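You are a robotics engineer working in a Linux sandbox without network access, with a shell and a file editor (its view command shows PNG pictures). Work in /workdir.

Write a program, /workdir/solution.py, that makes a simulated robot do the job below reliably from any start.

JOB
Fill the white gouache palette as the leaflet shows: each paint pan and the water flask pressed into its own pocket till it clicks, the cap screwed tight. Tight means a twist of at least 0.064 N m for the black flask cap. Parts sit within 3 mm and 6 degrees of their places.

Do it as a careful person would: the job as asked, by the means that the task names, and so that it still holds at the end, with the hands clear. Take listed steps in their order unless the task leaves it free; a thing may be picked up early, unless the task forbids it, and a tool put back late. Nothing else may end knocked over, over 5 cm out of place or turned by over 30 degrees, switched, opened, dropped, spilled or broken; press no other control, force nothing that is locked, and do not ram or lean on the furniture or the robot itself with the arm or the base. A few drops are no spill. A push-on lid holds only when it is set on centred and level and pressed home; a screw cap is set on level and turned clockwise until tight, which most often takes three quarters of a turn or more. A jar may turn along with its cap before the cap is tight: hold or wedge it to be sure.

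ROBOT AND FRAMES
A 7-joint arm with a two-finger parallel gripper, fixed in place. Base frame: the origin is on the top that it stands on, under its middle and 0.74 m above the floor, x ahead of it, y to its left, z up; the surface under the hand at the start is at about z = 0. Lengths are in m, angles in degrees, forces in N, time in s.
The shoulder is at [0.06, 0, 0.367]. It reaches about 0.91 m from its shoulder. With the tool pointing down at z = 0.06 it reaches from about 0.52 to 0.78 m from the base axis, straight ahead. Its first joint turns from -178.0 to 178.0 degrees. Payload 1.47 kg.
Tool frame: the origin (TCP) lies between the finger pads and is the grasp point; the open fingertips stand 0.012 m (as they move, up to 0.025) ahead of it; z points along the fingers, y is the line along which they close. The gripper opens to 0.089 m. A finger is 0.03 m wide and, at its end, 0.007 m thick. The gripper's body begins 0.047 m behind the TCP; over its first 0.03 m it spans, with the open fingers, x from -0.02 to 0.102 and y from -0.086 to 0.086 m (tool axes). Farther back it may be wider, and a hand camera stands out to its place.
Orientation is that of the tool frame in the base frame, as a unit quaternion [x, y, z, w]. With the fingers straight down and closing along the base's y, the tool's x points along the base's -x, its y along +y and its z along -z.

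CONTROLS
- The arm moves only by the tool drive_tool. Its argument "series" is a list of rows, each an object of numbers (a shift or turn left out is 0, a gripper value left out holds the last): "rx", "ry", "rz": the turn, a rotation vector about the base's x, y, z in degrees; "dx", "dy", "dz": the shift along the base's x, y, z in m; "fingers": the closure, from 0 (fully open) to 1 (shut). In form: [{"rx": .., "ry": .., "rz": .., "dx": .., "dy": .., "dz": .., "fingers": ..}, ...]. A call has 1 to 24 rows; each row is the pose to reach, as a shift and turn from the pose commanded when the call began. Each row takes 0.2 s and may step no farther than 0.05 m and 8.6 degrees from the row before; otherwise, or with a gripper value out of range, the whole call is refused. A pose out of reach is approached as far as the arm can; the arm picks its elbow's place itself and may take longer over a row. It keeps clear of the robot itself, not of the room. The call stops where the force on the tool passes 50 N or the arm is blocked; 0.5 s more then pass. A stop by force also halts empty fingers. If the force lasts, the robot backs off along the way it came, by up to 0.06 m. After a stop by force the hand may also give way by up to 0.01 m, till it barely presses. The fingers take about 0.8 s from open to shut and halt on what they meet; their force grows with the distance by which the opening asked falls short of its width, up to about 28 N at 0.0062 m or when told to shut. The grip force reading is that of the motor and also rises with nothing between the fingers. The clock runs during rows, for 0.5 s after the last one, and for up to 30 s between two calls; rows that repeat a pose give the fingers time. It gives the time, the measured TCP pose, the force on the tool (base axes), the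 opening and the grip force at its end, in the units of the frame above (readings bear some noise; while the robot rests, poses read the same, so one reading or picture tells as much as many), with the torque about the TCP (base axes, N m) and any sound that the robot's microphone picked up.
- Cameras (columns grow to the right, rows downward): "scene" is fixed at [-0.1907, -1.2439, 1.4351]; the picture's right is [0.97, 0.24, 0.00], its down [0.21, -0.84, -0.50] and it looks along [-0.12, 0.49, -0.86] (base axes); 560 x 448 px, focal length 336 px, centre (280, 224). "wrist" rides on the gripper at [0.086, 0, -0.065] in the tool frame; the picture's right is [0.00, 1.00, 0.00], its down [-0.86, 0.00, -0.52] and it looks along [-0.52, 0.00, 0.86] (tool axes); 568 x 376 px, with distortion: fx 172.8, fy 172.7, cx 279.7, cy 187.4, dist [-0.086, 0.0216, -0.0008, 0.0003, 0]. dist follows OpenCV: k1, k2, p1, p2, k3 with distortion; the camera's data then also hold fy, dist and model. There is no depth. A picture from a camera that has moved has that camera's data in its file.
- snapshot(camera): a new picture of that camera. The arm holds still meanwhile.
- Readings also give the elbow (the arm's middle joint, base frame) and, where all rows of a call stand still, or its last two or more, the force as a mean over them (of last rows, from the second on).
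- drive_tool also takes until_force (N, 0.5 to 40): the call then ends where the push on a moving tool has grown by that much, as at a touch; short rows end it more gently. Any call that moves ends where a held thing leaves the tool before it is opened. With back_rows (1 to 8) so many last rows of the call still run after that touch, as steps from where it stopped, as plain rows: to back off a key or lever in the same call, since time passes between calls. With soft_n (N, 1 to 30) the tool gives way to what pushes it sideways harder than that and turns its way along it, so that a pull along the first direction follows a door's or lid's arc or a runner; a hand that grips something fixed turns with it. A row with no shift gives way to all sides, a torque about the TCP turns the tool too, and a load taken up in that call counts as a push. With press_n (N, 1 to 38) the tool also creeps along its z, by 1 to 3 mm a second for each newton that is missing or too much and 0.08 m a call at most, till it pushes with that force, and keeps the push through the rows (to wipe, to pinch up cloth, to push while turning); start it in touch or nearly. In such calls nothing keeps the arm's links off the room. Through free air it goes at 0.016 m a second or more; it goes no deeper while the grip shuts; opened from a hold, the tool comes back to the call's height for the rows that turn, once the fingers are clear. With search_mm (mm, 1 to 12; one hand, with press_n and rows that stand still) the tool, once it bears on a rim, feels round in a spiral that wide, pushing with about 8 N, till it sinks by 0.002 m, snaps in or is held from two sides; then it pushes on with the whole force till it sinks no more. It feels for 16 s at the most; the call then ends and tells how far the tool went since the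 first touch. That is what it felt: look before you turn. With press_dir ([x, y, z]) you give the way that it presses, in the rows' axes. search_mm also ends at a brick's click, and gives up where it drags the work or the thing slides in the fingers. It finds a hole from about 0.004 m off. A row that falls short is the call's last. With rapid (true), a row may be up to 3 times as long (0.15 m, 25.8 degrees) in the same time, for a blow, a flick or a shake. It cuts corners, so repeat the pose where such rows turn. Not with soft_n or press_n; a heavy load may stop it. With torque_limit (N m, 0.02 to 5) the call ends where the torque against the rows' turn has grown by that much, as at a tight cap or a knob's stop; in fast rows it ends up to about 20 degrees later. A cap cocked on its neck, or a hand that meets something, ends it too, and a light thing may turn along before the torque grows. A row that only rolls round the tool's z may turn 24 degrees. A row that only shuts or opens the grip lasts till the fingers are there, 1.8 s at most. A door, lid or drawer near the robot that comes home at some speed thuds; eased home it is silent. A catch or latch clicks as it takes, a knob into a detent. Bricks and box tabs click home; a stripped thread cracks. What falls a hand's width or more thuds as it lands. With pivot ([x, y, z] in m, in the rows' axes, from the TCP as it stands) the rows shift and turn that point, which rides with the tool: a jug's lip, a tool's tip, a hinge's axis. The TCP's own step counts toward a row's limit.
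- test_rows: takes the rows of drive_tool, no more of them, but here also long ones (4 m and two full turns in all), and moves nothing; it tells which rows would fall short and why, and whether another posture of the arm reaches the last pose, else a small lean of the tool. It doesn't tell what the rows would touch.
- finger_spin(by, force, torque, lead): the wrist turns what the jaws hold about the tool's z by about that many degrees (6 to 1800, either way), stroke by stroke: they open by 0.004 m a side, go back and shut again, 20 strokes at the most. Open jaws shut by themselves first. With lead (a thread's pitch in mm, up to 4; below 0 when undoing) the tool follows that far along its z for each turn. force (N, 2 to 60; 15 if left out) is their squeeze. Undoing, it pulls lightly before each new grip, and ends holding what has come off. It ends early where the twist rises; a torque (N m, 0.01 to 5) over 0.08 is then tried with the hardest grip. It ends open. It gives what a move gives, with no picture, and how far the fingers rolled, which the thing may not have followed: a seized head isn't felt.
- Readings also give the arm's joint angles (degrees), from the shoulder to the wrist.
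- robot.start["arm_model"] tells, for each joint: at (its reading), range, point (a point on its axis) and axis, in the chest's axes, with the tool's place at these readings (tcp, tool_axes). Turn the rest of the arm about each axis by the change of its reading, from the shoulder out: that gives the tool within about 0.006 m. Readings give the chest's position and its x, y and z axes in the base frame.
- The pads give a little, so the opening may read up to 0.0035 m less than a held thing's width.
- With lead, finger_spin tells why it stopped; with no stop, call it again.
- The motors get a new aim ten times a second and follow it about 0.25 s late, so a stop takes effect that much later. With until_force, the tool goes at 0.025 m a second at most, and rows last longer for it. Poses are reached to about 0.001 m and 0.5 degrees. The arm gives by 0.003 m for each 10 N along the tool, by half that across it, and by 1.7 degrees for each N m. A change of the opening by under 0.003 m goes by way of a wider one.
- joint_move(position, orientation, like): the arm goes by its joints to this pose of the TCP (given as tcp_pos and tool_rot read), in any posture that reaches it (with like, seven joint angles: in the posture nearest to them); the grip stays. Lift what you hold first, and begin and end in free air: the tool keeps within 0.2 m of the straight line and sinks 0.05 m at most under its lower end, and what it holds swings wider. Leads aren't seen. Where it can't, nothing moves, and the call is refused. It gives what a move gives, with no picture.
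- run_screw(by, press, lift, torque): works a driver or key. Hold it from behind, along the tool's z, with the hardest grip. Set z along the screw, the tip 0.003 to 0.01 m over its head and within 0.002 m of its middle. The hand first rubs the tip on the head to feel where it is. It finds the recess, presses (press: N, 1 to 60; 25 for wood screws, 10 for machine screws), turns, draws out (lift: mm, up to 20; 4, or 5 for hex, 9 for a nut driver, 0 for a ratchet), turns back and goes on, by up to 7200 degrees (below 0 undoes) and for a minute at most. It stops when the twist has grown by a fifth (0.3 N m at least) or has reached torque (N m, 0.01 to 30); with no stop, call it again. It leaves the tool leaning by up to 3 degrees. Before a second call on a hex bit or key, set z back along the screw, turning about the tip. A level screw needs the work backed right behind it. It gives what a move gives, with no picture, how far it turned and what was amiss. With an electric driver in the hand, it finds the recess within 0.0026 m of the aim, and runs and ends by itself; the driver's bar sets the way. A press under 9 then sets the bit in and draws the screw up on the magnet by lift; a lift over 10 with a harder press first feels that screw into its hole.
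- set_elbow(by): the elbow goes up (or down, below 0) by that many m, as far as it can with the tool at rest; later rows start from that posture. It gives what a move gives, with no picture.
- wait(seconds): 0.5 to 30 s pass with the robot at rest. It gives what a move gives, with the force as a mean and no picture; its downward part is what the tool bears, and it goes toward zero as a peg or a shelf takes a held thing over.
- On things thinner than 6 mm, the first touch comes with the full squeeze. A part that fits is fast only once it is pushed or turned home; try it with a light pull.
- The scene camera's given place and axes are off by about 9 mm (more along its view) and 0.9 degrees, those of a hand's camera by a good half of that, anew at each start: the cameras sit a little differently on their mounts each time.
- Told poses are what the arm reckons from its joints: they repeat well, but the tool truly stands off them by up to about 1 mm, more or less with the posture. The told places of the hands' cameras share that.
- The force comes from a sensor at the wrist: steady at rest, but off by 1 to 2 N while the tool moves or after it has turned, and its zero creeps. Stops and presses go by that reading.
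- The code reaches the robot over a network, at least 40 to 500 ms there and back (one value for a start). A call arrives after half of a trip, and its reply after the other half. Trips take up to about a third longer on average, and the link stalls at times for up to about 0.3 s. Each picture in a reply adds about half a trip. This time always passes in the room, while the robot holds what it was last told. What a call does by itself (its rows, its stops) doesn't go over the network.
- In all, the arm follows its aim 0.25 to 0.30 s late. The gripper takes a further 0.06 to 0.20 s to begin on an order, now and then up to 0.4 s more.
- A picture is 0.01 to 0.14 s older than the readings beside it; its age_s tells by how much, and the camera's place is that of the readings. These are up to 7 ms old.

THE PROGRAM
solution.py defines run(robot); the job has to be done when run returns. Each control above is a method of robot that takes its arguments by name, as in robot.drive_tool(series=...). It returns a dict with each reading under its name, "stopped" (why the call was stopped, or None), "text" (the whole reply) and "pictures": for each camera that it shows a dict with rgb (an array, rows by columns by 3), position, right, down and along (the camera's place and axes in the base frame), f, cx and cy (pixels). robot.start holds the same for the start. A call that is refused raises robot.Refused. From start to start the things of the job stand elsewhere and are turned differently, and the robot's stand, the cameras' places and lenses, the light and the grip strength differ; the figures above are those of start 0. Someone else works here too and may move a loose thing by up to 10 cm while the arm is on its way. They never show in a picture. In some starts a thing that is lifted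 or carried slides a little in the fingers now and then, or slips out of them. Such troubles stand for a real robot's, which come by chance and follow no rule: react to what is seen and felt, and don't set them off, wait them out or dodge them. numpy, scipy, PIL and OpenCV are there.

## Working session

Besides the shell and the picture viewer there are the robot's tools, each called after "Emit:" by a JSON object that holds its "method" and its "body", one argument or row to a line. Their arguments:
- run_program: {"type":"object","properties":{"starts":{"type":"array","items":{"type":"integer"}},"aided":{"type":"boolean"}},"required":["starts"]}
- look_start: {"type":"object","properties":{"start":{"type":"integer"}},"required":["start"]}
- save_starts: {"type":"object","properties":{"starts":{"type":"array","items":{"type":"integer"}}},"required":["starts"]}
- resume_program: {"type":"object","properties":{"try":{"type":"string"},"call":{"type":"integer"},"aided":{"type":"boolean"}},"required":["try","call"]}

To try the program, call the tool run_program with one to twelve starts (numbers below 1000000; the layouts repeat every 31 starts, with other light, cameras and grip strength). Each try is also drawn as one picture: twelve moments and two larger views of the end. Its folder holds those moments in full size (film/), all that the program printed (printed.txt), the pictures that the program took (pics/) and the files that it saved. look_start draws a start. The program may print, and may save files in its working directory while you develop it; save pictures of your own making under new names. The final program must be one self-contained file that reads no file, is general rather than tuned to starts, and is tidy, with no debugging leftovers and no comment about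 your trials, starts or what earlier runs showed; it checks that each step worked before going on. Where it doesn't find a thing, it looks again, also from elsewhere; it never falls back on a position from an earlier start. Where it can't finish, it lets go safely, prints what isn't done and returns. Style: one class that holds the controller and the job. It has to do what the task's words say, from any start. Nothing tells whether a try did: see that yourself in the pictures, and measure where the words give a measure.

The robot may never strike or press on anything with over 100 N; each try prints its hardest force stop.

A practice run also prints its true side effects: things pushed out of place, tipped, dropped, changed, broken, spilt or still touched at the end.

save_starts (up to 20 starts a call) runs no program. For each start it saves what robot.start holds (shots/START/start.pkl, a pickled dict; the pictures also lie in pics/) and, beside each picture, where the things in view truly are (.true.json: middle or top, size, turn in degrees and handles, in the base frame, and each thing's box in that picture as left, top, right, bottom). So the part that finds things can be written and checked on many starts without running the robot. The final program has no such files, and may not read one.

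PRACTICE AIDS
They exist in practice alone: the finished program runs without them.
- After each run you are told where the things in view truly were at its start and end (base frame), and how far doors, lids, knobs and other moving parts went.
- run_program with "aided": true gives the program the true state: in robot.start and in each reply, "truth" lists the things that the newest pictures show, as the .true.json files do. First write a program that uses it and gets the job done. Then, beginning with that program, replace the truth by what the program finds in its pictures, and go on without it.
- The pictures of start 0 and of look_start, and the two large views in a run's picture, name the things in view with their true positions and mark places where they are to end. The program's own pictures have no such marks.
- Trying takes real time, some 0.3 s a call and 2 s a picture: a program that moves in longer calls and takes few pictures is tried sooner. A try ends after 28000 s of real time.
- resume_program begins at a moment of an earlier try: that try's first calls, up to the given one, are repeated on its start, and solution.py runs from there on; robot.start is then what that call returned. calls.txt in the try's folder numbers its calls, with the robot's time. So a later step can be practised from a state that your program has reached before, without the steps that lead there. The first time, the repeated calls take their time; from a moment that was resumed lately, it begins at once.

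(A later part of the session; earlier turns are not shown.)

```bash
cd /workdir; ls; wc -l src/*; cat src/00_head.py src/05_shapes.py src/10_class.py src/20_arm.py
```

```text
__pycache__
dev
m_scene0.png
m_scene1.png
m_wrist0.png
m_wrist1.png
pics
runs
shots
solution.py
src
start0
survey.py
v.png
v2.png
  182 src/00_head.py
   82 src/05_shapes.py
   29 src/10_class.py
  263 src/20_arm.py
   79 src/30_cam.py
  144 src/40_palette.py
  140 src/50_detect.py
  290 src/55_fit.py
  123 src/60_plan.py
  294 src/70_job.py
    4 src/90_run.py
 1630 total
"""Fill the gouache palette: six paint pans, the water flask, then the flask's screw cap.

Everything is found with the wrist camera. Poses are 4 x 4 matrices in the base frame. The palette
frame has its origin on the table under the palette's middle, with x towards the flask pocket and y
towards the mixing wells. A part's frame lies in the middle of its bounding box, with z up.
"""
import contextlib
import functools
import heapq
import itertools
from types import SimpleNamespace

import cv2
import numpy as np
from numpy.lib.stride_tricks import sliding_window_view
from scipy.ndimage import map_coordinates
from scipy.optimize import least_squares
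from scipy.spatial.transform import Rotation

# The leaflet's steps. The pans fill the pockets in this order, from the end far from the flask.
PANS = ("yellow", "orange", "red", "blue", "green", "brown")
STEPS = PANS + ("flask", "cap")

# The paints after white balance: hue and its tolerance (degrees), least and greatest saturation.
PAINTS = {"yellow": (77, 12, 0.42, 2.0), "orange": (53, 12, 0.52, 2.0), "red": (28, 11, 0.45, 2.0),
          "blue": (264, 30, 0.28, 2.0), "green": (145, 35, 0.13, 2.0), "brown": (44, 11, 0.16, 0.66)}
FLASK_HUE = 235

# Sizes of the set (half sizes where so named). BULK lists each part's boxes as (height of the middle, half sizes).
HALF = {**dict.fromkeys(PANS, np.array([0.010, 0.016, 0.007])),
        "flask": np.array([0.020, 0.015, 0.026]), "cap": np.array([0.015, 0.015, 0.0075])}
BULK = {**{name: [(0.0, half)] for name, half in HALF.items()},
        "flask": [(-0.0065, (0.020, 0.015, 0.0195)), (0.0195, (0.010, 0.010, 0.0065))]}
BOARD_HALF, BOARD_TOP = (0.310, 0.125), 0.009
PLATE_HALF, PLATE_TOP = (0.1245, 0.0545), 0.019
CLEATS_HALF, CLEATS_TOP = ((0.088, 0.068), (0.138, 0.039)), 0.0155
PAN_FRAME = SimpleNamespace(at=(-0.0325, -0.022), half=(0.0808, 0.0193), top=0.023)
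FLASK_FRAME = SimpleNamespace(at=(0.092, 0.0), half=(0.0244, 0.0194), top=0.029)
POCKETS = {name: SimpleNamespace(at=(-0.100 + 0.027 * i, -0.022), half=(0.0105, 0.0165), top=0.023)
           for i, name in enumerate(PANS)}
POCKETS["flask"] = SimpleNamespace(at=FLASK_FRAME.at, half=(0.0206, 0.0156), top=FLASK_FRAME.top)
LEAFLET_HALF, LEAFLET_SLOPE = (0.210, 0.165), 54.0
GRIP_LEVEL = {**dict.fromkeys(PANS, -0.0003), "flask": -0.004, "cap": -0.002}
FLASK_SHOULDER, CAP_HEIGHT = 0.011, 0.022

# The surroundings, in the palette frame: the half size of the area searched, the wall, and other things' height.
WORK_AREA, WALL_BEHIND, CLUTTER_TOP = (0.54, 0.33), 0.37, 0.06

# Fitting: a close-up's pixel size, the cost of an edge that does not show, and the worth of paint against edges.
CELL, MISSING_EDGE, PAINT_WORTH = 0.0004, 0.15, 150.0
# The shares of its edges and its paint that a part must show, and the schedules of the search for its pose.
LEAST_EDGES, LEAST_PAINT = {**dict.fromkeys(PANS, 0.33), "flask": 0.38, "cap": 0.38}, 0.35
BROAD_FIT = [(24, 0.0025, 0.0008, 3), (12, 0.0015, 0.0004, 4)]
FINE_FIT = [(6, 0.001, 0.0004, 3), (4, 0.0007, 0, 4), (2, 0.0004, 0, 7), (1, 0.0002, 0, 6)]

# Sizes of the robot.
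SHOULDER = np.array([0.06, 0.0, 0.367])
UPPER_ARM, UPPER_ARM_KINK = 0.2977, np.radians(10.16)
FOREARM, FOREARM_KINK = 0.3512, np.radians(12.75)
WRIST_BACK, WRIST_ASIDE = 0.247, 0.076
FULL_STRETCH, FULL_OPENING = 0.645, 0.0889
POLE_BEARING = 78.0  # Farther left than this, the arm has to dodge the pole on its stand.

# Handling: the empty hand's least height on its way, how far it stops short of a part, how much wider it opens,
# and how high a part is held over its seat before it goes in.
CRUISE_HEIGHT, STAND_OFF, GRIP_PLAY = 0.105, 0.045, 0.012
HOVER = {**dict.fromkeys(PANS, 0.015), "flask": 0.02, "cap": 0.023}
# Planning: the costs of setting a part down to grip it anew, and the least room round the fingers.
UPRIGHT_REGRIP, LYING_REGRIP, INVERTED_REGRIP, LEAST_GAP = 4.0, 11.0, 24.0, 0.0007
# The cap: the twist asked for (well over 0.064 N m), its thread's pitch (mm), and how far it turns and sinks.
CAP_TORQUE, CAP_LEAD, CAP_TURN, CAP_TRAVEL = 0.11, 3.0, 680.0, 0.005

UP = np.array([0.0, 0.0, 1.0])


def shift(x=0.0, y=0.0, z=0.0):
    pose = np.eye(4)
    pose[:3, 3] = x, y, z
    return pose


def turn(x=0.0, y=0.0, z=0.0):
    """The pose that turns by a rotation vector given in degrees."""
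    pose = np.eye(4)
    pose[:3, :3] = cv2.Rodrigues(np.radians([x, y, z], dtype=float))[0]
    return pose


def placed(pose, position):
    """The pose's orientation at another position."""
    result = pose.copy()
    result[:3, 3] = position
    return result


def apply(pose, points):
    return np.asarray(points, float) @ pose[:3, :3].T + pose[:3, 3]


def inverse(pose):
    result = np.eye(4)
    result[:3, :3] = pose[:3, :3].T
    result[:3, 3] = -pose[:3, 3] @ pose[:3, :3]
    return result


def rotation_between(start, end):
    """The rotation vector (base axes, degrees) that leads from one orientation to another."""
    return Rotation.from_matrix(end[:3, :3] @ start[:3, :3].T).as_rotvec(degrees=True)


def distance(a, b):
    return float(np.linalg.norm(np.asarray(a) - b))


def is_near(pose, other, metres, degrees):
    return distance(pose[:3, 3], other[:3, 3]) < metres and np.linalg.norm(rotation_between(pose, other)) < degrees


def unit(vector):
    return vector / max(np.linalg.norm(vector), 1e-9)


def wrap(degrees):
    return (degrees + 180.0) % 360.0 - 180.0


def angle_between(a, b):
    return float(np.degrees(np.arccos(np.clip(unit(a) @ unit(b), -1.0, 1.0))))


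def bearing(pose):
    """The direction of a pose's position from the base, in degrees to the left."""
    return float(np.degrees(np.arctan2(pose[1, 3], pose[0, 3])))


def pointing_down(yaw):
    return turn(z=yaw) @ turn(y=180.0)


def lean_and_yaw(tool):
    """Split a tool orientation into turn(*lean) @ pointing_down(yaw)."""
    back = -tool[:3, 2]
    lean = unit(np.array([-back[1], back[0], 0.0])) * angle_between(UP, back)
    upright = turn(*-lean) @ tool
    return lean, float(np.degrees(np.arctan2(-upright[0, 1], upright[1, 1])))


def fingertip_reach(opening):
    """How far the fingertips stand ahead of the TCP; they swing on links 55 mm long."""
    return np.sqrt(0.055 ** 2 - (opening / 2 - 0.009) ** 2) - 0.030


def block(frame, at, half, top, foot=0.0, margin=0.0):
    """An upright obstacle, as (pose, half sizes, margin)."""
    return frame @ shift(at[0], at[1], (top + foot) / 2), np.array([half[0], half[1], (top - foot) / 2]), margin


def hidden(points, eyes, middle, half):
    """Which points a box hides from each of the eyes."""
    rays = eyes[:, None] - points + 1e-9
    centre, spread = (middle - points) / rays, np.abs(half / rays)
    enter, leave = (centre - spread).max(axis=2), (centre + spread).min(axis=2)
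    return (enter < leave) & (leave > 0) & (enter < 1)


def by_cost(options):
    return sorted(options, key=lambda pair: pair[0])


def cheapest_first(options, surcharge):
    """Reorder sorted (cost, option) pairs by cost plus surcharge, working out surcharges only as far as needed."""
    waiting = []
    for number, (cost, option) in enumerate(options):
        while waiting and waiting[0][0] <= cost:
            yield heapq.heappop(waiting)[::2]
        total = cost + surcharge(option)
        if np.isfinite(total):
            heapq.heappush(waiting, (total, number, option))
    yield from (entry[::2] for entry in sorted(waiting))


def rectangle(half_x, half_y):
    return np.array([[half_x, -half_y], [half_x, half_y], [-half_x, half_y], [-half_x, -half_y]])


def circle(radius):
    angles = np.radians(np.arange(0, 360, 15))
    return radius * np.c_[np.cos(angles), np.sin(angles)]


def sides(outline):
    """The sides of an outline as (start, end, outward normal)."""
    corners = np.c_[outline, np.zeros(len(outline))]
    return [(start, end, unit(np.cross(end - start, UP))) for start, end in zip(corners, np.roll(corners, -1, axis=0))]


def loop(outline, z, slopes, soft=False):
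    """Edges round an outline, between two faces whose normals rise by these angles. Soft edges show only in profile."""
    rises = np.radians(slopes)
    return [(start + UP * z, end + UP * z, *(out * np.cos(rise) + UP * np.sin(rise) for rise in rises), soft)
            for start, end, out in sides(outline)]


def uprights(outline, foot, top, soft=False):
    """Edges that rise from the corners of an outline."""
    walls = sides(outline)
    return [(wall[0] + UP * foot, wall[0] + UP * top, wall[2], last[2], soft)
            for wall, last in zip(walls, walls[-1:] + walls)]


def shape(edges, painted, solids=()):
    """A part's looks: short pieces of its edges, patches of its paint, and boxes (middle, half) that hide edges."""
    pieces = []
    for start, end, *rest in edges:
        count = max(1, round(distance(start, end) / 0.0045))
        pieces += [(start + (end - start) * (i + 0.5) / count, (end - start) / count, *rest) for i in range(count)]
    points, steps, left, right, soft = map(np.array, zip(*pieces))
    spots, areas = map(np.array, zip(*painted))
    return SimpleNamespace(points=points, steps=steps, left=left, right=right, soft=soft, spots=spots, areas=areas,
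                           solids=solids)


def dabs(reach):
    """Small patches round a part's middle, enough to check its colour."""
    return [(unit(np.array(way)) * reach, unit(np.array(way)) * 2e-6)
            for way in itertools.product((-1, 0, 1), repeat=3) if any(way)]


def pan_shape():
    """A white foot, a band of paint, a thin white rim and paint on top."""
    body = rectangle(0.010, 0.016)
    edges = (loop(body, -0.0063, (0, -90)) + loop(body, -0.001, (0, 0)) + loop(body, 0.0059, (0, 0))
             + loop(body, 0.007, (0, 90), True) + loop(rectangle(0.0086, 0.0146), 0.007, (90, 90))
             + uprights(body, -0.0063, 0.007))
    painted = [([x, y, 0.007], UP * 2.1e-5)
               for x in np.linspace(-0.0065, 0.0065, 4) for y in np.linspace(-0.0125, 0.0125, 6)]
    painted += [(start + (end - start) * share + UP * 0.0025, out * distance(start, end) * 0.0014)
                for start, end, out in sides(body) for share in np.linspace(0.1, 0.9, 5)]
    return shape(edges, painted)


def flask_shape():
    """A box with sloping shoulders and an open neck."""
    body, neck = rectangle(0.020, 0.015), circle(0.0098)
    edges = (loop(body, -0.026, (0, -90)) + loop(body, FLASK_SHOULDER, (0, 45)) + uprights(body, -0.026, FLASK_SHOULDER)
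             + loop(rectangle(0.0175, 0.0125), 0.0135, (45, 90), True) + loop(neck, 0.026, (0, 90))
             + loop(circle(0.008), 0.026, (90, 90)) + uprights(neck, 0.015, 0.026, True))
    solids = [((0, 0, -0.007), (0.0175, 0.0125, 0.018)), ((0, 0, 0.019), (0.0068, 0.0068, 0.0065))]
    return shape(edges, dabs(0.012), solids)


def cap_shape():
    """A short cylinder whose bore shows at its open end."""
    rim = circle(0.015)
    return shape(loop(rim, -0.0075, (0, -90)) + loop(rim, 0.0075, (0, 90)) + uprights(rim, -0.0075, 0.0075, True)
                 + loop(circle(0.011), -0.0075, (-90, -90)), dabs(0.007))


STAND = [block(np.eye(4), (0.0, 0.041), (0.138, 0.177), 0.102, foot=0.066, margin=0.002),
         block(np.eye(4), (0.0, 0.0), (0.11, 0.11), 0.066), block(np.eye(4), (-0.095, 0.17), (0.04, 0.04), 1.0)]
SHAPES = {**dict.fromkeys(PANS, pan_shape()), "flask": flask_shape(), "cap": cap_shape()}


class PaletteFiller:
    """Finds the palette and its loose parts, and fits the parts in the leaflet's order."""

    def __init__(self, robot):
        self.robot = robot
        self.random = np.random.default_rng(0)
        self.sounds = []
        self.take_readings(robot.start)
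        self.arm_model = {key: np.array(value) for key, value in robot.start["arm_model"].items()}
        self.mount = inverse(self.tool) @ self.told_camera(robot.start["pictures"]["wrist"])
        self.mount_error = np.eye(4)
        self.white = None
        self.palette = None
        self.leaflet = None
        self.clutter_map = None
        self.clutter = []
        self.parts = {}
        self.last_view = None
        self.seated = []
        self.held = None
        self.failed_grasps = []

    def require(self, condition, complaint):
        if not condition:
            raise RuntimeError(complaint)

    def note(self, *words):
        print(f"[{self.reply['t']:.0f}]", *words)

    # ------------------------------------------------------------------ arm

    def command(self, control, **arguments):
        """Call a control and keep its readings."""
        reply = getattr(self.robot, control)(**arguments)
        self.take_readings(reply)
        return reply

    def take_readings(self, reply):
        self.reply = reply
        self.tool = shift(*reply["tcp_pos"])
        self.tool[:3, :3] = Rotation.from_quat(reply["tool_rot"]).as_matrix()
        self.sounds += str(reply.get("heard") or "").replace(",", " ").split()

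    def rows(self, path):
        """Poses as rows for drive_tool, counted from where the tool is."""
        keys = ("dx", "dy", "dz", "rx", "ry", "rz")
        steps = (np.r_[pose[:3, 3] - self.tool[:3, 3], rotation_between(self.tool, pose)] for pose in path)
        return [dict(zip(keys, map(float, step))) for step in steps]

    def drive(self, path, **options):
        """Drive through closely spaced poses. Tells whether the arm got through without a stop."""
        while path:
            path = self.straight(self.tool, path[0]) + path[1:]
            leg, path = path[:20], path[20:]
            reply = self.command("drive_tool", series=self.rows(leg), **options)
            if reply["stopped"] or not is_near(self.tool, leg[-1], 0.004, 3.0):
                return False
        return True

    def straight(self, start, goal, step=0.04):
        """Poses on a straight line, close enough together to be rows."""
        way, spin = goal[:3, 3] - start[:3, 3], rotation_between(start, goal)
        count = int(max(np.linalg.norm(way) / step, np.linalg.norm(spin) / 7.0)) + 1
        return [placed(turn(*spin * share) @ start, start[:3, 3] + way * share)
                for share in np.arange(1, count + 1) / count]

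    def slide(self, goal, step=0.04, **options):
        return self.drive(self.straight(self.tool, goal, step), **options)

    def swing(self, start, goal, extra_yaw):
        """Poses on an arc round the shoulder, with the hand turning by extra_yaw beyond the short way."""
        ends = []
        for pose in (start, goal):
            x, y, z = pose[:3, 3] - SHOULDER
            lean, yaw = lean_and_yaw(pose)
            ends.append(np.r_[np.hypot(x, y), np.arctan2(y, x), z, yaw, lean])
        change = ends[1] - ends[0]
        change[3] = wrap(change[3]) + extra_yaw
        length = np.linalg.norm([change[0], change[1] * max(ends[0][0], ends[1][0]), change[2]])
        count = int(max(length / 0.04, (abs(change[3]) + np.linalg.norm(change[4:])) / 7.5)) + 1
        path = []
        for share in np.arange(1, count + 1) / count:
            radius, angle, z, yaw, *lean = ends[0] + change * share
            position = SHOULDER + [radius * np.cos(angle), radius * np.sin(angle), z]
            path.append(placed(turn(*lean) @ pointing_down(yaw), position))
        return path

    def posture(self, tool):
        """The arm's posture for a tool pose, with the elbow up."""
        axis = tool[:3, 2]
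        outward = unit((tool[:3, 3] - SHOULDER) * [1, 1, 0])
        aside = unit(outward - axis * (outward @ axis))
        for _ in range(3):
            way = tool[:3, 3] - WRIST_BACK * axis - WRIST_ASIDE * aside - SHOULDER
            stretch = np.linalg.norm(way)
            rise, ahead = np.arcsin(way[2] / stretch), unit(way * [1, 1, 0])
            upper, lower = (np.arccos(np.clip((stretch ** 2 + a ** 2 - b ** 2) / (2 * stretch * a), -1.0, 1.0))
                            for a, b in ((UPPER_ARM, FOREARM), (FOREARM, UPPER_ARM)))
            pitch = rise - lower - FOREARM_KINK
            forearm = ahead * np.cos(pitch) + UP * np.sin(pitch)
            aside = unit(forearm - axis * (forearm @ axis))
            aside = aside if aside @ outward + aside[2] > 0 else -aside
        hinge, elbow_hinge = np.cross(aside, axis), np.cross(UP, ahead)
        shoulder = np.pi / 2 - rise - upper - UPPER_ARM_KINK
        joints = np.degrees([np.arctan2(way[1], way[0]), shoulder, 0.0, np.pi / 2 - pitch - shoulder,
                             np.arctan2(np.cross(elbow_hinge, hinge) @ forearm, elbow_hinge @ hinge),
                             np.arctan2(forearm @ aside, forearm @ axis),
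                             np.arctan2(-aside @ tool[:3, 1], aside @ tool[:3, 0])])
        return SimpleNamespace(stretch=stretch, bend=joints[5], roll=joints[6], joints=joints)

    def strain(self, tool):
        """A cost that is zero for an easy posture and passes one near the arm's limits."""
        arm = self.posture(tool)
        return (max(0.0, (arm.stretch - 0.615) / 0.025) ** 3 + max(0.0, (0.20 - arm.stretch) / 0.06) ** 2
                + max(0.0, (abs(arm.roll) - 140.0) / 35.0) ** 2 + max(0.0, (20.0 - arm.bend) / 60.0)
                + max(0.0, (arm.joints[0] - POLE_BEARING) / 12.0) ** 2)

    @functools.lru_cache(maxsize=64)
    def hand_spheres(self, opening):
        """The hand and wrist as rows of x, y, z and radius in the tool frame."""
        tip, pad = fingertip_reach(opening), opening / 2
        half = [(x, pad + y, tip - back, 0.0) for x in np.linspace(-0.015, 0.015, 5)
                for back, thick in ((0, 0.007), (0.006, 0.007), (0.013, 0.007), (0.02, 0.011), (0.035, 0.011))
                for y in (0.0, thick)]
        for x in (-0.006, 0.006):
            half += [(x, pad + 0.014, tip - 0.046, 0.012), (x, pad + 0.026, tip - 0.061, 0.017),
                     (x, pad / 2 + 0.032, tip / 2 - 0.076, 0.018), (x, 0.035, -0.09, 0.025)]
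        half += [(0.0, 0.02, -0.068, 0.025), (0.084, 0.012, -0.068, 0.024)]
        middle = [(0.055, 0.0, -0.09, 0.025), (0.0, 0.0, -0.115, 0.052), (0.0, 0.0, -0.16, 0.052),
                  (0.0, 0.0, -WRIST_BACK, WRIST_ASIDE + 0.04)]
        return np.vstack([half, np.array(half) * [1, -1, 1, 1], middle])

    def moving_spheres(self):
        """The hand as it is now, with the part that it holds."""
        spheres = self.hand_spheres(self.reply["gripper_width"])
        if self.held:
            outline = np.array(list(itertools.product((-1, 0, 1), repeat=3))) * HALF[self.held.name]
            spheres = np.vstack([spheres, np.c_[apply(self.held.in_hand, outline), np.zeros(27)]])
        return spheres

    def obstacles(self, skip=None):
        """All that the hand has to keep clear of, but for the part named, as stacked boxes with margins."""
        boxes = [block(np.eye(4), (0, 0), (3, 3), 0.0, foot=-1.0)] + STAND + self.clutter
        if self.palette is not None:
            boxes += [block(self.palette, (0, 0), BOARD_HALF, BOARD_TOP, foot=-0.1),
                      block(self.palette, (0, 0), PLATE_HALF, PLATE_TOP),
                      block(self.palette, (0, WALL_BEHIND + 0.5), (2.0, 0.5), 2.0, margin=0.01)]
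            boxes += [block(self.palette, (0, 0), half, CLEATS_TOP) for half in CLEATS_HALF]
            boxes += [block(self.palette, wall.at, wall.half, wall.top) for wall in (PAN_FRAME, FLASK_FRAME)]
            boxes.append(block(self.leaflet @ turn(x=LEAFLET_SLOPE), (0, LEAFLET_HALF[1]),
                               np.add(LEAFLET_HALF, (0.015, 0.0)), 0.0, foot=-0.2, margin=0.005))
        boxes += [(pose @ shift(z=level), half, 0.0) for name, pose in self.parts.items() if name != skip
                  for level, half in BULK[name]]
        return self.stacked(boxes)

    def stacked(self, boxes):
        """Boxes as arrays of their axes, middles, half sizes and margins."""
        poses, halves, margins = map(np.array, zip(*boxes))
        return poses[:, :3, :3], poses[:, None, :3, 3], halves[:, None], margins[:, None]

    def raised(self, obstacles):
        """The obstacles other than the table and the board."""
        return tuple(array[obstacles[1][:, 0, 2] > 0.0] for array in obstacles)

    def clearance(self, tool, spheres, obstacles):
        """The smallest gap between spheres that ride on the tool and the obstacles."""
        axes, middles, halves, margins = obstacles
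        beyond = np.abs((apply(tool, spheres[:, :3]) - middles) @ axes) - halves
        gaps = np.linalg.norm(np.maximum(beyond, 0.0), axis=2) + np.minimum(beyond.max(axis=2), 0.0)
        return float((gaps - margins - spheres[:, 3]).min())

    def can_follow(self, path):
        """Whether the arm, moving its joints as little as it can, gets along a path elbow up and within its ranges."""
        joints, (lowest, highest) = np.array(self.reply["joint angles"]), self.arm_model["range"].T
        for goal in path:
            for _ in range(3):
                tool, jacobian = self.kinematics(joints)
                error = np.r_[goal[:3, 3] - tool[:3, 3], np.radians(rotation_between(tool, goal))]
                damped = jacobian @ jacobian.T + 1e-4 * np.eye(6)
                joints = joints + np.degrees(np.linalg.solve(damped, error) @ jacobian)
            if (not is_near(tool, goal, 0.002, 1.0) or (joints < lowest + 2).any() or (joints > highest - 2).any()
                    or abs(joints[2]) > 70.0):
                return False
        return True

    def in_reach(self, path):
        """Whether the robot itself takes a path to be in its reach."""
        sample = path[::-1][::len(path) // 24 + 1][::-1]
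        try:
            return "fall short" not in self.robot.test_rows(series=self.rows(sample))["text"]
        except self.robot.Refused:
            return False

    def least_gap(self, path, spheres, obstacles):
        """The smallest clearance along a path."""
        return min(self.clearance(pose, spheres, obstacles)
                   for start, end in zip(path, path[1:]) for pose in self.straight(start, end, 0.012))

    def way_out(self, tool, height, spheres, obstacles):
        """A way up to a height, as (least gap, last pose): along the tool's axis, else straight up or inwards."""
        back = tool[:3, 2] / min(tool[2, 2], -0.3)
        inward = unit((SHOULDER - tool[:3, 3]) * [1, 1, 0])
        options = []
        for way in (back, (back + UP) / 2, UP, UP + inward / 2):
            pose = shift(*way * max(height - tool[2, 3], 0.0)) @ tool
            if self.posture(pose).stretch < FULL_STRETCH:
                options.append((self.least_gap([tool, pose], spheres, obstacles), pose))
                if options[-1][0] > 0.0:
                    return options[-1]
        return options[0] if options else (-np.inf, tool)

    def rise(self, height):
        return self.slide(self.way_out(self.tool, height, self.moving_spheres(), self.obstacles())[1])

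    def route(self, goal, then=()):
        """The lowest clear path (up, across, down) to goal from where the poses in `then` can be reached."""
        spheres, obstacles = self.moving_spheres(), self.obstacles()
        stays_low = self.held or is_near(self.tool, goal, 0.03, 15.0)
        lowest = max(self.tool[2, 3], goal[2, 3], 0.0 if stays_low else CRUISE_HEIGHT)
        onward = [pose for ends in zip([goal, *then], then) for pose in self.straight(*ends)]
        for extra_yaw in (0.0, -360.0, 360.0):
            for height in lowest + np.array([0.0, 0.012, 0.025, 0.05, 0.08, 0.12, 0.17, 0.23]):
                (_, start), (gap, end) = (self.way_out(pose, height, spheres, obstacles) for pose in (self.tool, goal))
                across = self.swing(start, end, extra_yaw)
                if gap > 0.0 and self.least_gap([start] + across, spheres, obstacles) > 0.008:
                    path = self.straight(self.tool, start) + across + self.straight(end, goal)
                    if self.can_follow(path + onward) and self.in_reach(path + onward):
                        return path
                    break
        return None

    def kinematics(self, joints):
        """The tool's pose for joint angles, and how it shifts and turns for each radian of each joint."""
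        model, pose, points, axes = self.arm_model, shift(z=SHOULDER[2]), [], []
        for angle, point, axis in zip(joints - model["at"], model["point"], model["axis"]):
            points.append(apply(pose, point))
            axes.append(pose[:3, :3] @ axis)
            pose = pose @ shift(*point) @ turn(*axis * angle) @ shift(*-point)
        tool = shift(*model["tcp"])
        tool[:3, :3] = model["tool_axes"].T
        tool = pose @ tool
        return tool, np.c_[np.cross(axes, tool[:3, 3] - points), axes].T

    def centre_arm(self, roll, swing=0.0):
        """Rise into free air, then go by the joints to an easy, elbow-up posture with the hand down at that roll.

        On the way the arm may swing round its base by an angle.
        """
        spheres, obstacles = self.moving_spheres(), self.obstacles()
        for height in np.arange(np.clip(self.tool[2, 3], CRUISE_HEIGHT, 0.38), 0.4, 0.04):
            self.rise(height)
            radius = np.clip(np.linalg.norm(self.tool[:2, 3]), 0.36, 0.42 if swing else 0.6)
            angle = min(bearing(self.tool) + swing, POLE_BEARING - 8.0)
            easy = turn(z=angle) @ shift(x=radius, z=height) @ turn(y=180.0)
            easy = easy @ turn(z=roll - self.posture(easy).roll)
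            joints = self.posture(easy).joints
            if all(self.clearance(self.kinematics(step)[0], spheres, obstacles) > 0.035
                   for step in np.linspace(self.reply["joint angles"], joints, 40)):
                with contextlib.suppress(self.robot.Refused):
                    self.command("joint_move", position=easy[:3, 3].tolist(), like=joints.tolist(),
                                 orientation=Rotation.from_matrix(easy[:3, :3]).as_quat().tolist())
                    return
                self.note("joint move refused")

    def travel(self, goals):
        """Go to the first of the (pose, poses to follow, label) that there is a route to, and return its label.

        Where there is none, the arm is centred, and after that also swung towards the first goal.
        """
        if abs(self.reply["joint angles"][2]) > 25.0 and not self.held:
            self.centre_arm(np.clip(self.reply["joint angles"][6], -150.0, 150.0))
        first, *rounds = itertools.tee(goals, 5)
        first = next(first, None)
        self.require(first, "there is no room for the hand")
        for number, options in enumerate(rounds):
            if number == 1:
                self.centre_arm(0.0)
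            elif number > 1:
                self.centre_arm(np.clip(self.posture(first[0]).roll, -120.0, 120.0),
                                np.clip(bearing(first[0]) - bearing(self.tool), -75.0, 75.0))
            options = itertools.islice(options, 30 if number else 3)
            routes = ((self.route(goal, then), label) for goal, then, label in options)
            path, label = next((pair for pair in routes if pair[0]), (None, None))
            if path and self.drive(path):
                return label
            self.require(not (path and self.reply["stopped"]), f"the arm was stopped ({self.reply['stopped']})")
            self.note("centring the arm", number, bool(path), self.reply["joint angles"])
        raise RuntimeError("there is no clear way for the arm")

    def set_opening(self, opening):
        self.command("drive_tool", series=[{"fingers": float(np.clip(1 - opening / FULL_OPENING, 0, 1))}])
```

```bash
cd /workdir; cat src/70_job.py src/90_run.py
```

```text
    # ------------------------------------------------------------------ handling

    def settle(self, goal):
        """Go to a pose near by, and correct what the arm falls short of it."""
        self.require(self.slide(goal), f"the hand was stopped ({self.reply['stopped']})")
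        if distance(goal[:3, 3], self.tool[:3, 3]) > 0.0004:
            self.slide(goal)

    def pick_up(self, name):
        """Grip a located part and lift it."""
        def approaches():
            tried = []
            for _, grip in self.plan_grasps(name):
                tool = self.parts[name] @ grip.tool
                if all(np.linalg.norm(rotation_between(tool, other)) > 3.0 for other in tried):
                    tried.append(tool)
                    yield tool @ shift(z=-STAND_OFF), [tool], grip

        grip = self.travel(approaches())
        self.note("  grip", "spin", grip.spin, "kind", np.round(grip.kind, 4).tolist(), "square", grip.square)
        self.set_opening(grip.width + grip.play)
        pose = self.fit_near(name, [self.shoot()], self.parts[name])
        is_there = pose is not None and distance(pose[:3, 3], self.parts[name][:3, 3]) < 0.003
        self.require(is_there, "it is no longer there")
        self.note("  shift", ((pose - self.parts[name])[:3, 3] * 1000).round(1))
        self.parts[name] = pose = placed(self.parts[name], (pose[:3, 3] + self.parts[name][:3, 3]) / 2)
        grasp = pose @ grip.tool
        self.failed_grasps.append(grasp)
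        self.slide(grasp, 0.005, until_force=6.0)
        self.require(distance(grasp[:3, 3], self.tool[:3, 3]) < 0.003, "the fingers met something on their way down")
        self.set_opening(0.0)
        self.require(-0.004 < self.reply["gripper_width"] - grip.width < grip.play - 0.008, "the grip missed it")
        self.failed_grasps.pop()
        in_hand = inverse(grip.tool)
        in_hand[[0, 2], 3] = (inverse(self.tool) @ pose)[[0, 2], 3]
        self.held = SimpleNamespace(name=name, in_hand=in_hand, grip=grip)
        del self.parts[name]
        if name == "cap" and grip.square and self.is_seated(name, pose, 0.008):
            self.unscrew(CAP_TURN)
        self.slide(self.tool @ shift(z=-0.022))
        self.check_hold()

    def check_hold(self):
        self.require(self.reply["gripper_width"] > self.held.grip.width - 0.005, "it slipped out of the fingers")

    def check_slide(self, view):
        """See how far the held part has slid down or swung round between the fingers, and allow for it."""
        name, expected = self.held.name, self.tool @ self.held.in_hand
        _, across, along = self.tool[:3, :3].T
        close_ups = [self.close_up(name, view, expected[:3, 3])]
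        freedom = np.array([[*along, 0, 0, 0], [0, 0, 0, *across]])

        def best_of(swings, freedom):
            starts = np.array([placed(turn(*across * swing) @ expected, expected[:3, 3] + along * slip)
                               for slip, swing in itertools.product(np.arange(-0.004, 0.012, 0.001), swings)])
            starts = starts[np.argsort(-self.agreement(name, close_ups, starts, 0.0008))]
            return self.climb(name, close_ups, starts, FINE_FIT, freedom)

        slid, swung = best_of([0], freedom[:1]), best_of(range(-40, 41, 5), freedom)
        scores = self.agreement(name, close_ups, np.array([slid, swung]), 0)
        has_swung = (scores[1] > 1.3 * scores[0] and abs(rotation_between(expected, swung) @ across) > 6.0
                     and self.quality(name, close_ups, swung)[0] > 0.52)
        pose = swung if has_swung else slid
        self.note("  in hand", ((pose - expected)[:3, 3] @ along * 1000).round(1), (rotation_between(expected, swung) @ across).round(1), (scores[1] / scores[0]).round(2), self.quality(name, close_ups, pose).round(2))
        if self.quality(name, close_ups, pose)[0] > 0.35 and (has_swung or (pose - expected)[:3, 3] @ along > -0.0015):
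            self.held.in_hand = inverse(self.tool) @ pose
            self.held.grip.tool = inverse(self.held.in_hand)
            self.require(not has_swung, "it swung round in the fingers")

    def carry(self, to_seat=True):
        """Take the held part to just above its seat or a free spot. Returns that pose, and whether it is the seat."""
        name, grip, obstacles = self.held.name, self.held.grip, self.obstacles()

        def approaches():
            roll, spots = self.reply["joint angles"][6], self.free_spots(name, obstacles)
            for _, (pose, is_seat) in self.destinations(name, grip, roll, spots, obstacles):
                if to_seat or not is_seat:
                    tool = pose @ inverse(self.held.in_hand)
                    yield shift(z=HOVER[name] if is_seat else 0.015) @ tool, [tool], (pose, is_seat)

        destination = self.travel(approaches())
        self.note("  to", "seat" if destination[1] else "spot", (apply(inverse(self.palette), destination[0][:3, 3]) * 1000).round(), round(angle_between(destination[0][:3, 2], UP)))
        self.check_hold()
        return destination

    def let_go(self, pose):
        """Open the fingers a little and draw back, leaving the part at about that pose."""
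        self.parts[self.held.name] = pose
        self.set_opening(max(self.reply["gripper_width"], self.held.grip.width) + GRIP_PLAY - 0.003)
        self.held = None
        self.slide(self.tool @ shift(z=-STAND_OFF - 0.005))

    def set_down(self, pose):
        """Lower the held part until it rests, and let go."""
        self.slide(shift(z=-0.004) @ pose @ inverse(self.held.in_hand), 0.003, until_force=4.0)
        self.note("  set down", (self.tool @ self.held.in_hand - pose)[:3, 3].round(4), self.reply["force"])
        self.let_go(pose)

    def line_up(self, pose):
        """Above the seat, look at both the palette and the held part, and bring the two in line.

        Returns the pose that the tool will have with the part at its seat.
        """
        view, on_palette = self.shoot(), inverse(self.palette) @ pose
        if not self.fit_palette([view], [self.palette], False):
            self.take_in_scene()
            raise RuntimeError("the palette was not where it had been")
        self.check_slide(view)
        goal = self.palette @ on_palette @ inverse(self.held.in_hand)
        self.settle(shift(z=HOVER[self.held.name] - 0.006) @ goal)
        self.note("  lined up", ((self.tool - goal)[:3, 3] * 1000).round(1), rotation_between(self.tool, goal).round(1))
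        return goal

    def lower(self, goal, force):
        """Lower the held part to its seat with a force; where it lands on a rim, feel round for the way in."""
        def is_down():
            self.check_hold()
            return self.tool[2, 3] - goal[2, 3] < 0.0025 or "snap" in self.sounds[heard:]

        heard = len(self.sounds)
        for push in (force, force + 3.0):
            self.slide(shift(z=-0.005) @ goal, 0.001, until_force=push)
            self.note("  lowered", ((self.tool - goal)[:3, 3] * 1000).round(1), self.reply["force"])
            if is_down():
                return
        self.command("drive_tool", series=[{}] * 4, press_n=2 * force, search_mm=3.5)
        self.note("  searched", ((self.tool - goal)[:3, 3] * 1000).round(1), self.reply["force"], self.reply["stopped"])
        self.require(is_down() or self.tool[2, 3] - goal[2, 3] < 0.0035, "it does not go in")

    def press_in(self, goal):
        """Push the held part into its pocket, and see that it sits there."""
        name = self.held.name
        self.lower(goal, 7.0)
        self.let_go(self.tool @ self.held.in_hand)
        self.require(self.shows_seated(name, [self.shoot()]), "it does not show in its pocket")

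    def press_again(self, name):
        """Press a seated pan down with the shut fingertips, or the flask by its sides, clear of its cap."""
        width, level = (2 * HALF[name][0], GRIP_LEVEL[name]) if name == "flask" else (0.0, HALF[name][2])
        tools = [self.seat(name) @ turn(z=yaw) @ shift(z=level + fingertip_reach(width)) @ turn(y=180.0)
                 for yaw in range(90, 450, 180 if width else 90)]
        roll = self.reply["joint angles"][6]
        tools.sort(key=lambda tool: self.strain(tool) + abs(self.posture(tool).roll - roll) / 300)
        tool = self.travel((tool @ shift(z=-STAND_OFF), [tool], tool) for tool in tools)
        self.set_opening(width + GRIP_PLAY if width else 0.003)
        self.settle(tool @ shift(z=0.0 if width else -0.008))
        if width:
            self.set_opening(0.0)
        self.slide(tool @ shift(z=0.006), 0.001, until_force=7.0)
        if width:
            self.set_opening(width + GRIP_PLAY)
        self.slide(tool @ shift(z=-STAND_OFF - 0.005))

    def secure(self):
        """Press seated parts home, the latest first, until as many catches have clicked and held as there are parts."""
        def missing():
            return len(clipped) - self.sounds.count("snap") + self.sounds.count("pop")

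        clipped = [name for name in reversed(self.seated) if name != "cap"]
        for name in clipped:
            for attempt in range(4):
                heard = len(self.sounds)
                if missing() > 0:
                    self.note("  pressing again", name)
                    self.press_again(name)
                if len(self.sounds) == heard and attempt > 0:
                    break
        self.require(missing() <= 0, "a part does not click home")

    def is_seated(self, name, pose, tolerance=0.0025):
        """Whether a pose is that of a part in its place."""
        seat = self.seat(name)
        askew = 0.0 if name == "cap" else abs(pose[:3, 0] @ seat[:3, 1])
        return distance(pose[:3, 3], seat[:3, 3]) < tolerance and angle_between(pose[:3, 2], UP) < 6.0 and askew < 0.1

    def shows_seated(self, name, views):
        """Whether pictures show a part in its place."""
        pose = self.fit_near(name, views, self.seat(name))
        self.note("  at", name, pose is not None and (((pose - self.seat(name))[:3, 3] * 1000).round(1), rotation_between(self.seat(name), pose).round(1)))
        return pose is not None and self.is_seated(name, pose)

    def screw_on(self, goal):
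        """Set the held cap on the neck and turn it clockwise until it is tight. A cocked cap is taken off again."""
        self.lower(shift(z=CAP_TRAVEL) @ goal, 4.0)
        rolled, tight = 0.0, False
        for _ in range(4):
            if not tight and rolled < 2 * CAP_TURN:
                reply = self.command("finger_spin", by=CAP_TURN + 100, force=15, torque=CAP_TORQUE, lead=CAP_LEAD)
                rolled, tight = rolled + reply["fingers rolled"], "twist" in (reply["stopped"] or "")
                self.note("  spin", ((self.tool - goal)[:3, 3] * 1000).round(1), reply["fingers rolled"], reply["stopped"])
        if not tight or rolled < 0.6 * CAP_TURN:
            self.unscrew(min(rolled, CAP_TURN))
            raise RuntimeError("it does not run down the thread")
        self.let_go(self.seat("cap"))
        self.require(self.shows_seated("cap", [self.shoot()]), "it does not show screwed down")

    def unscrew(self, turned):
        """Turn the cap back until it is off its thread, and keep hold of it."""
        self.command("finger_spin", by=-turned - 200, force=30, lead=-CAP_LEAD)
        self.note("  spin back", self.reply["fingers rolled"], self.reply["stopped"], self.reply["gripper_width"])
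        self.set_opening(0.0)

    def recover(self):
        """After a setback, leave nothing in the hand and get it clear."""
        if self.held and self.reply["gripper_width"] > self.held.grip.width - 0.005:
            try:
                self.slide(self.tool @ shift(z=-0.02))
                self.set_down(self.carry(to_seat=False)[0])
            except (RuntimeError, self.robot.Refused):
                self.note("SETBACK in recovery")
                if self.reply["gripper_width"] > self.held.grip.width - 0.005:
                    self.slide(placed(self.tool, [*self.tool[:2, 3], 0.02]), 0.004, until_force=4.0)
        if self.held:
            pose = self.tool @ self.held.in_hand
            self.parts[self.held.name] = placed(pose, [*pose[:2, 3], BOARD_TOP + HALF[self.held.name][2]])
            self.held = None
        if self.reply["grip_force"] > 5.0:
            self.set_opening(max(self.reply["gripper_width"] + 0.01, 0.04))
        self.slide(self.tool @ shift(z=-STAND_OFF))
        self.rise(CRUISE_HEIGHT)

    # ------------------------------------------------------------------ the job

    def take_in_scene(self):
        """Find the palette, and then the things round it."""
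        views = self.find_palette()
        self.parts = {name: self.seat(name) for name in self.seated}
        self.clutter_map = None
        self.balance_white(views)
        views = self.survey(views[1:], (0.0, -0.04), (0.40, 0.21), 10) + views[:1]
        self.leaflet, _ = self.match_leaflet(views)
        self.find_clutter(views)
        for name in STEPS:
            if name not in self.seated and not self.held:
                self.identify(name, views)

    def bring_home(self, name, may_stay):
        """Take a part to its seat, by way of a free spot if it has to be gripped anew."""
        for _ in range(6):
            self.note(name)
            self.locate(name)
            if may_stay and name != "cap" and self.is_seated(name, self.parts[name]):
                return
            self.pick_up(name)
            pose, is_seat = self.carry()
            if is_seat:
                (self.screw_on if name == "cap" else self.press_in)(self.line_up(pose))
                return
            self.set_down(pose)
        raise RuntimeError("it could not be brought into a good grip")

    def install(self, name):
        """Do one step of the leaflet, and try again after a setback."""
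        may_stay = True
        for attempts_left in reversed(range(8)):
            try:
                self.bring_home(name, may_stay)
                self.parts[name], may_stay = self.seat(name), False
                self.seated.append(name)
                self.secure()
                return
            except (RuntimeError, self.robot.Refused) as setback:
                self.note("SETBACK", setback)
                self.seated = [other for other in self.seated if other != name]
                self.require(attempts_left, f"{name}: {setback}")
                self.recover()

    def inspect(self):
        """Look at the filled palette from two sides, and strike off the parts that do not show in their places.

        The cap hides the flask, and vouches for it.
        """
        views = self.look_twice(apply(self.palette, [0.0, -0.015, 0.03]), 0.16)
        self.fit_palette(views, [self.palette] * 2, False)
        self.seated = [name for name in self.seated if name == "flask"
                       or self.shows_seated(name, self.views_of(name, views, self.seat(name)[:3, 3]) or views)]
        self.note("inspected", len(self.seated))

    def run(self):
        try:
            self.take_in_scene()
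            for name in STEPS:
                self.install(name)
            self.inspect()
            for name in STEPS:
                if name not in self.seated:
                    self.install(name)
            print("The palette is filled and the cap is tight.")
        except (RuntimeError, self.robot.Refused) as trouble:
            print(f"Stopped: {trouble}. Not done: {', '.join(name for name in STEPS if name not in self.seated)}.")
        with contextlib.suppress(self.robot.Refused):
            self.recover()
            self.rise(0.2)


def run(robot):
    PaletteFiller(robot).run()
```

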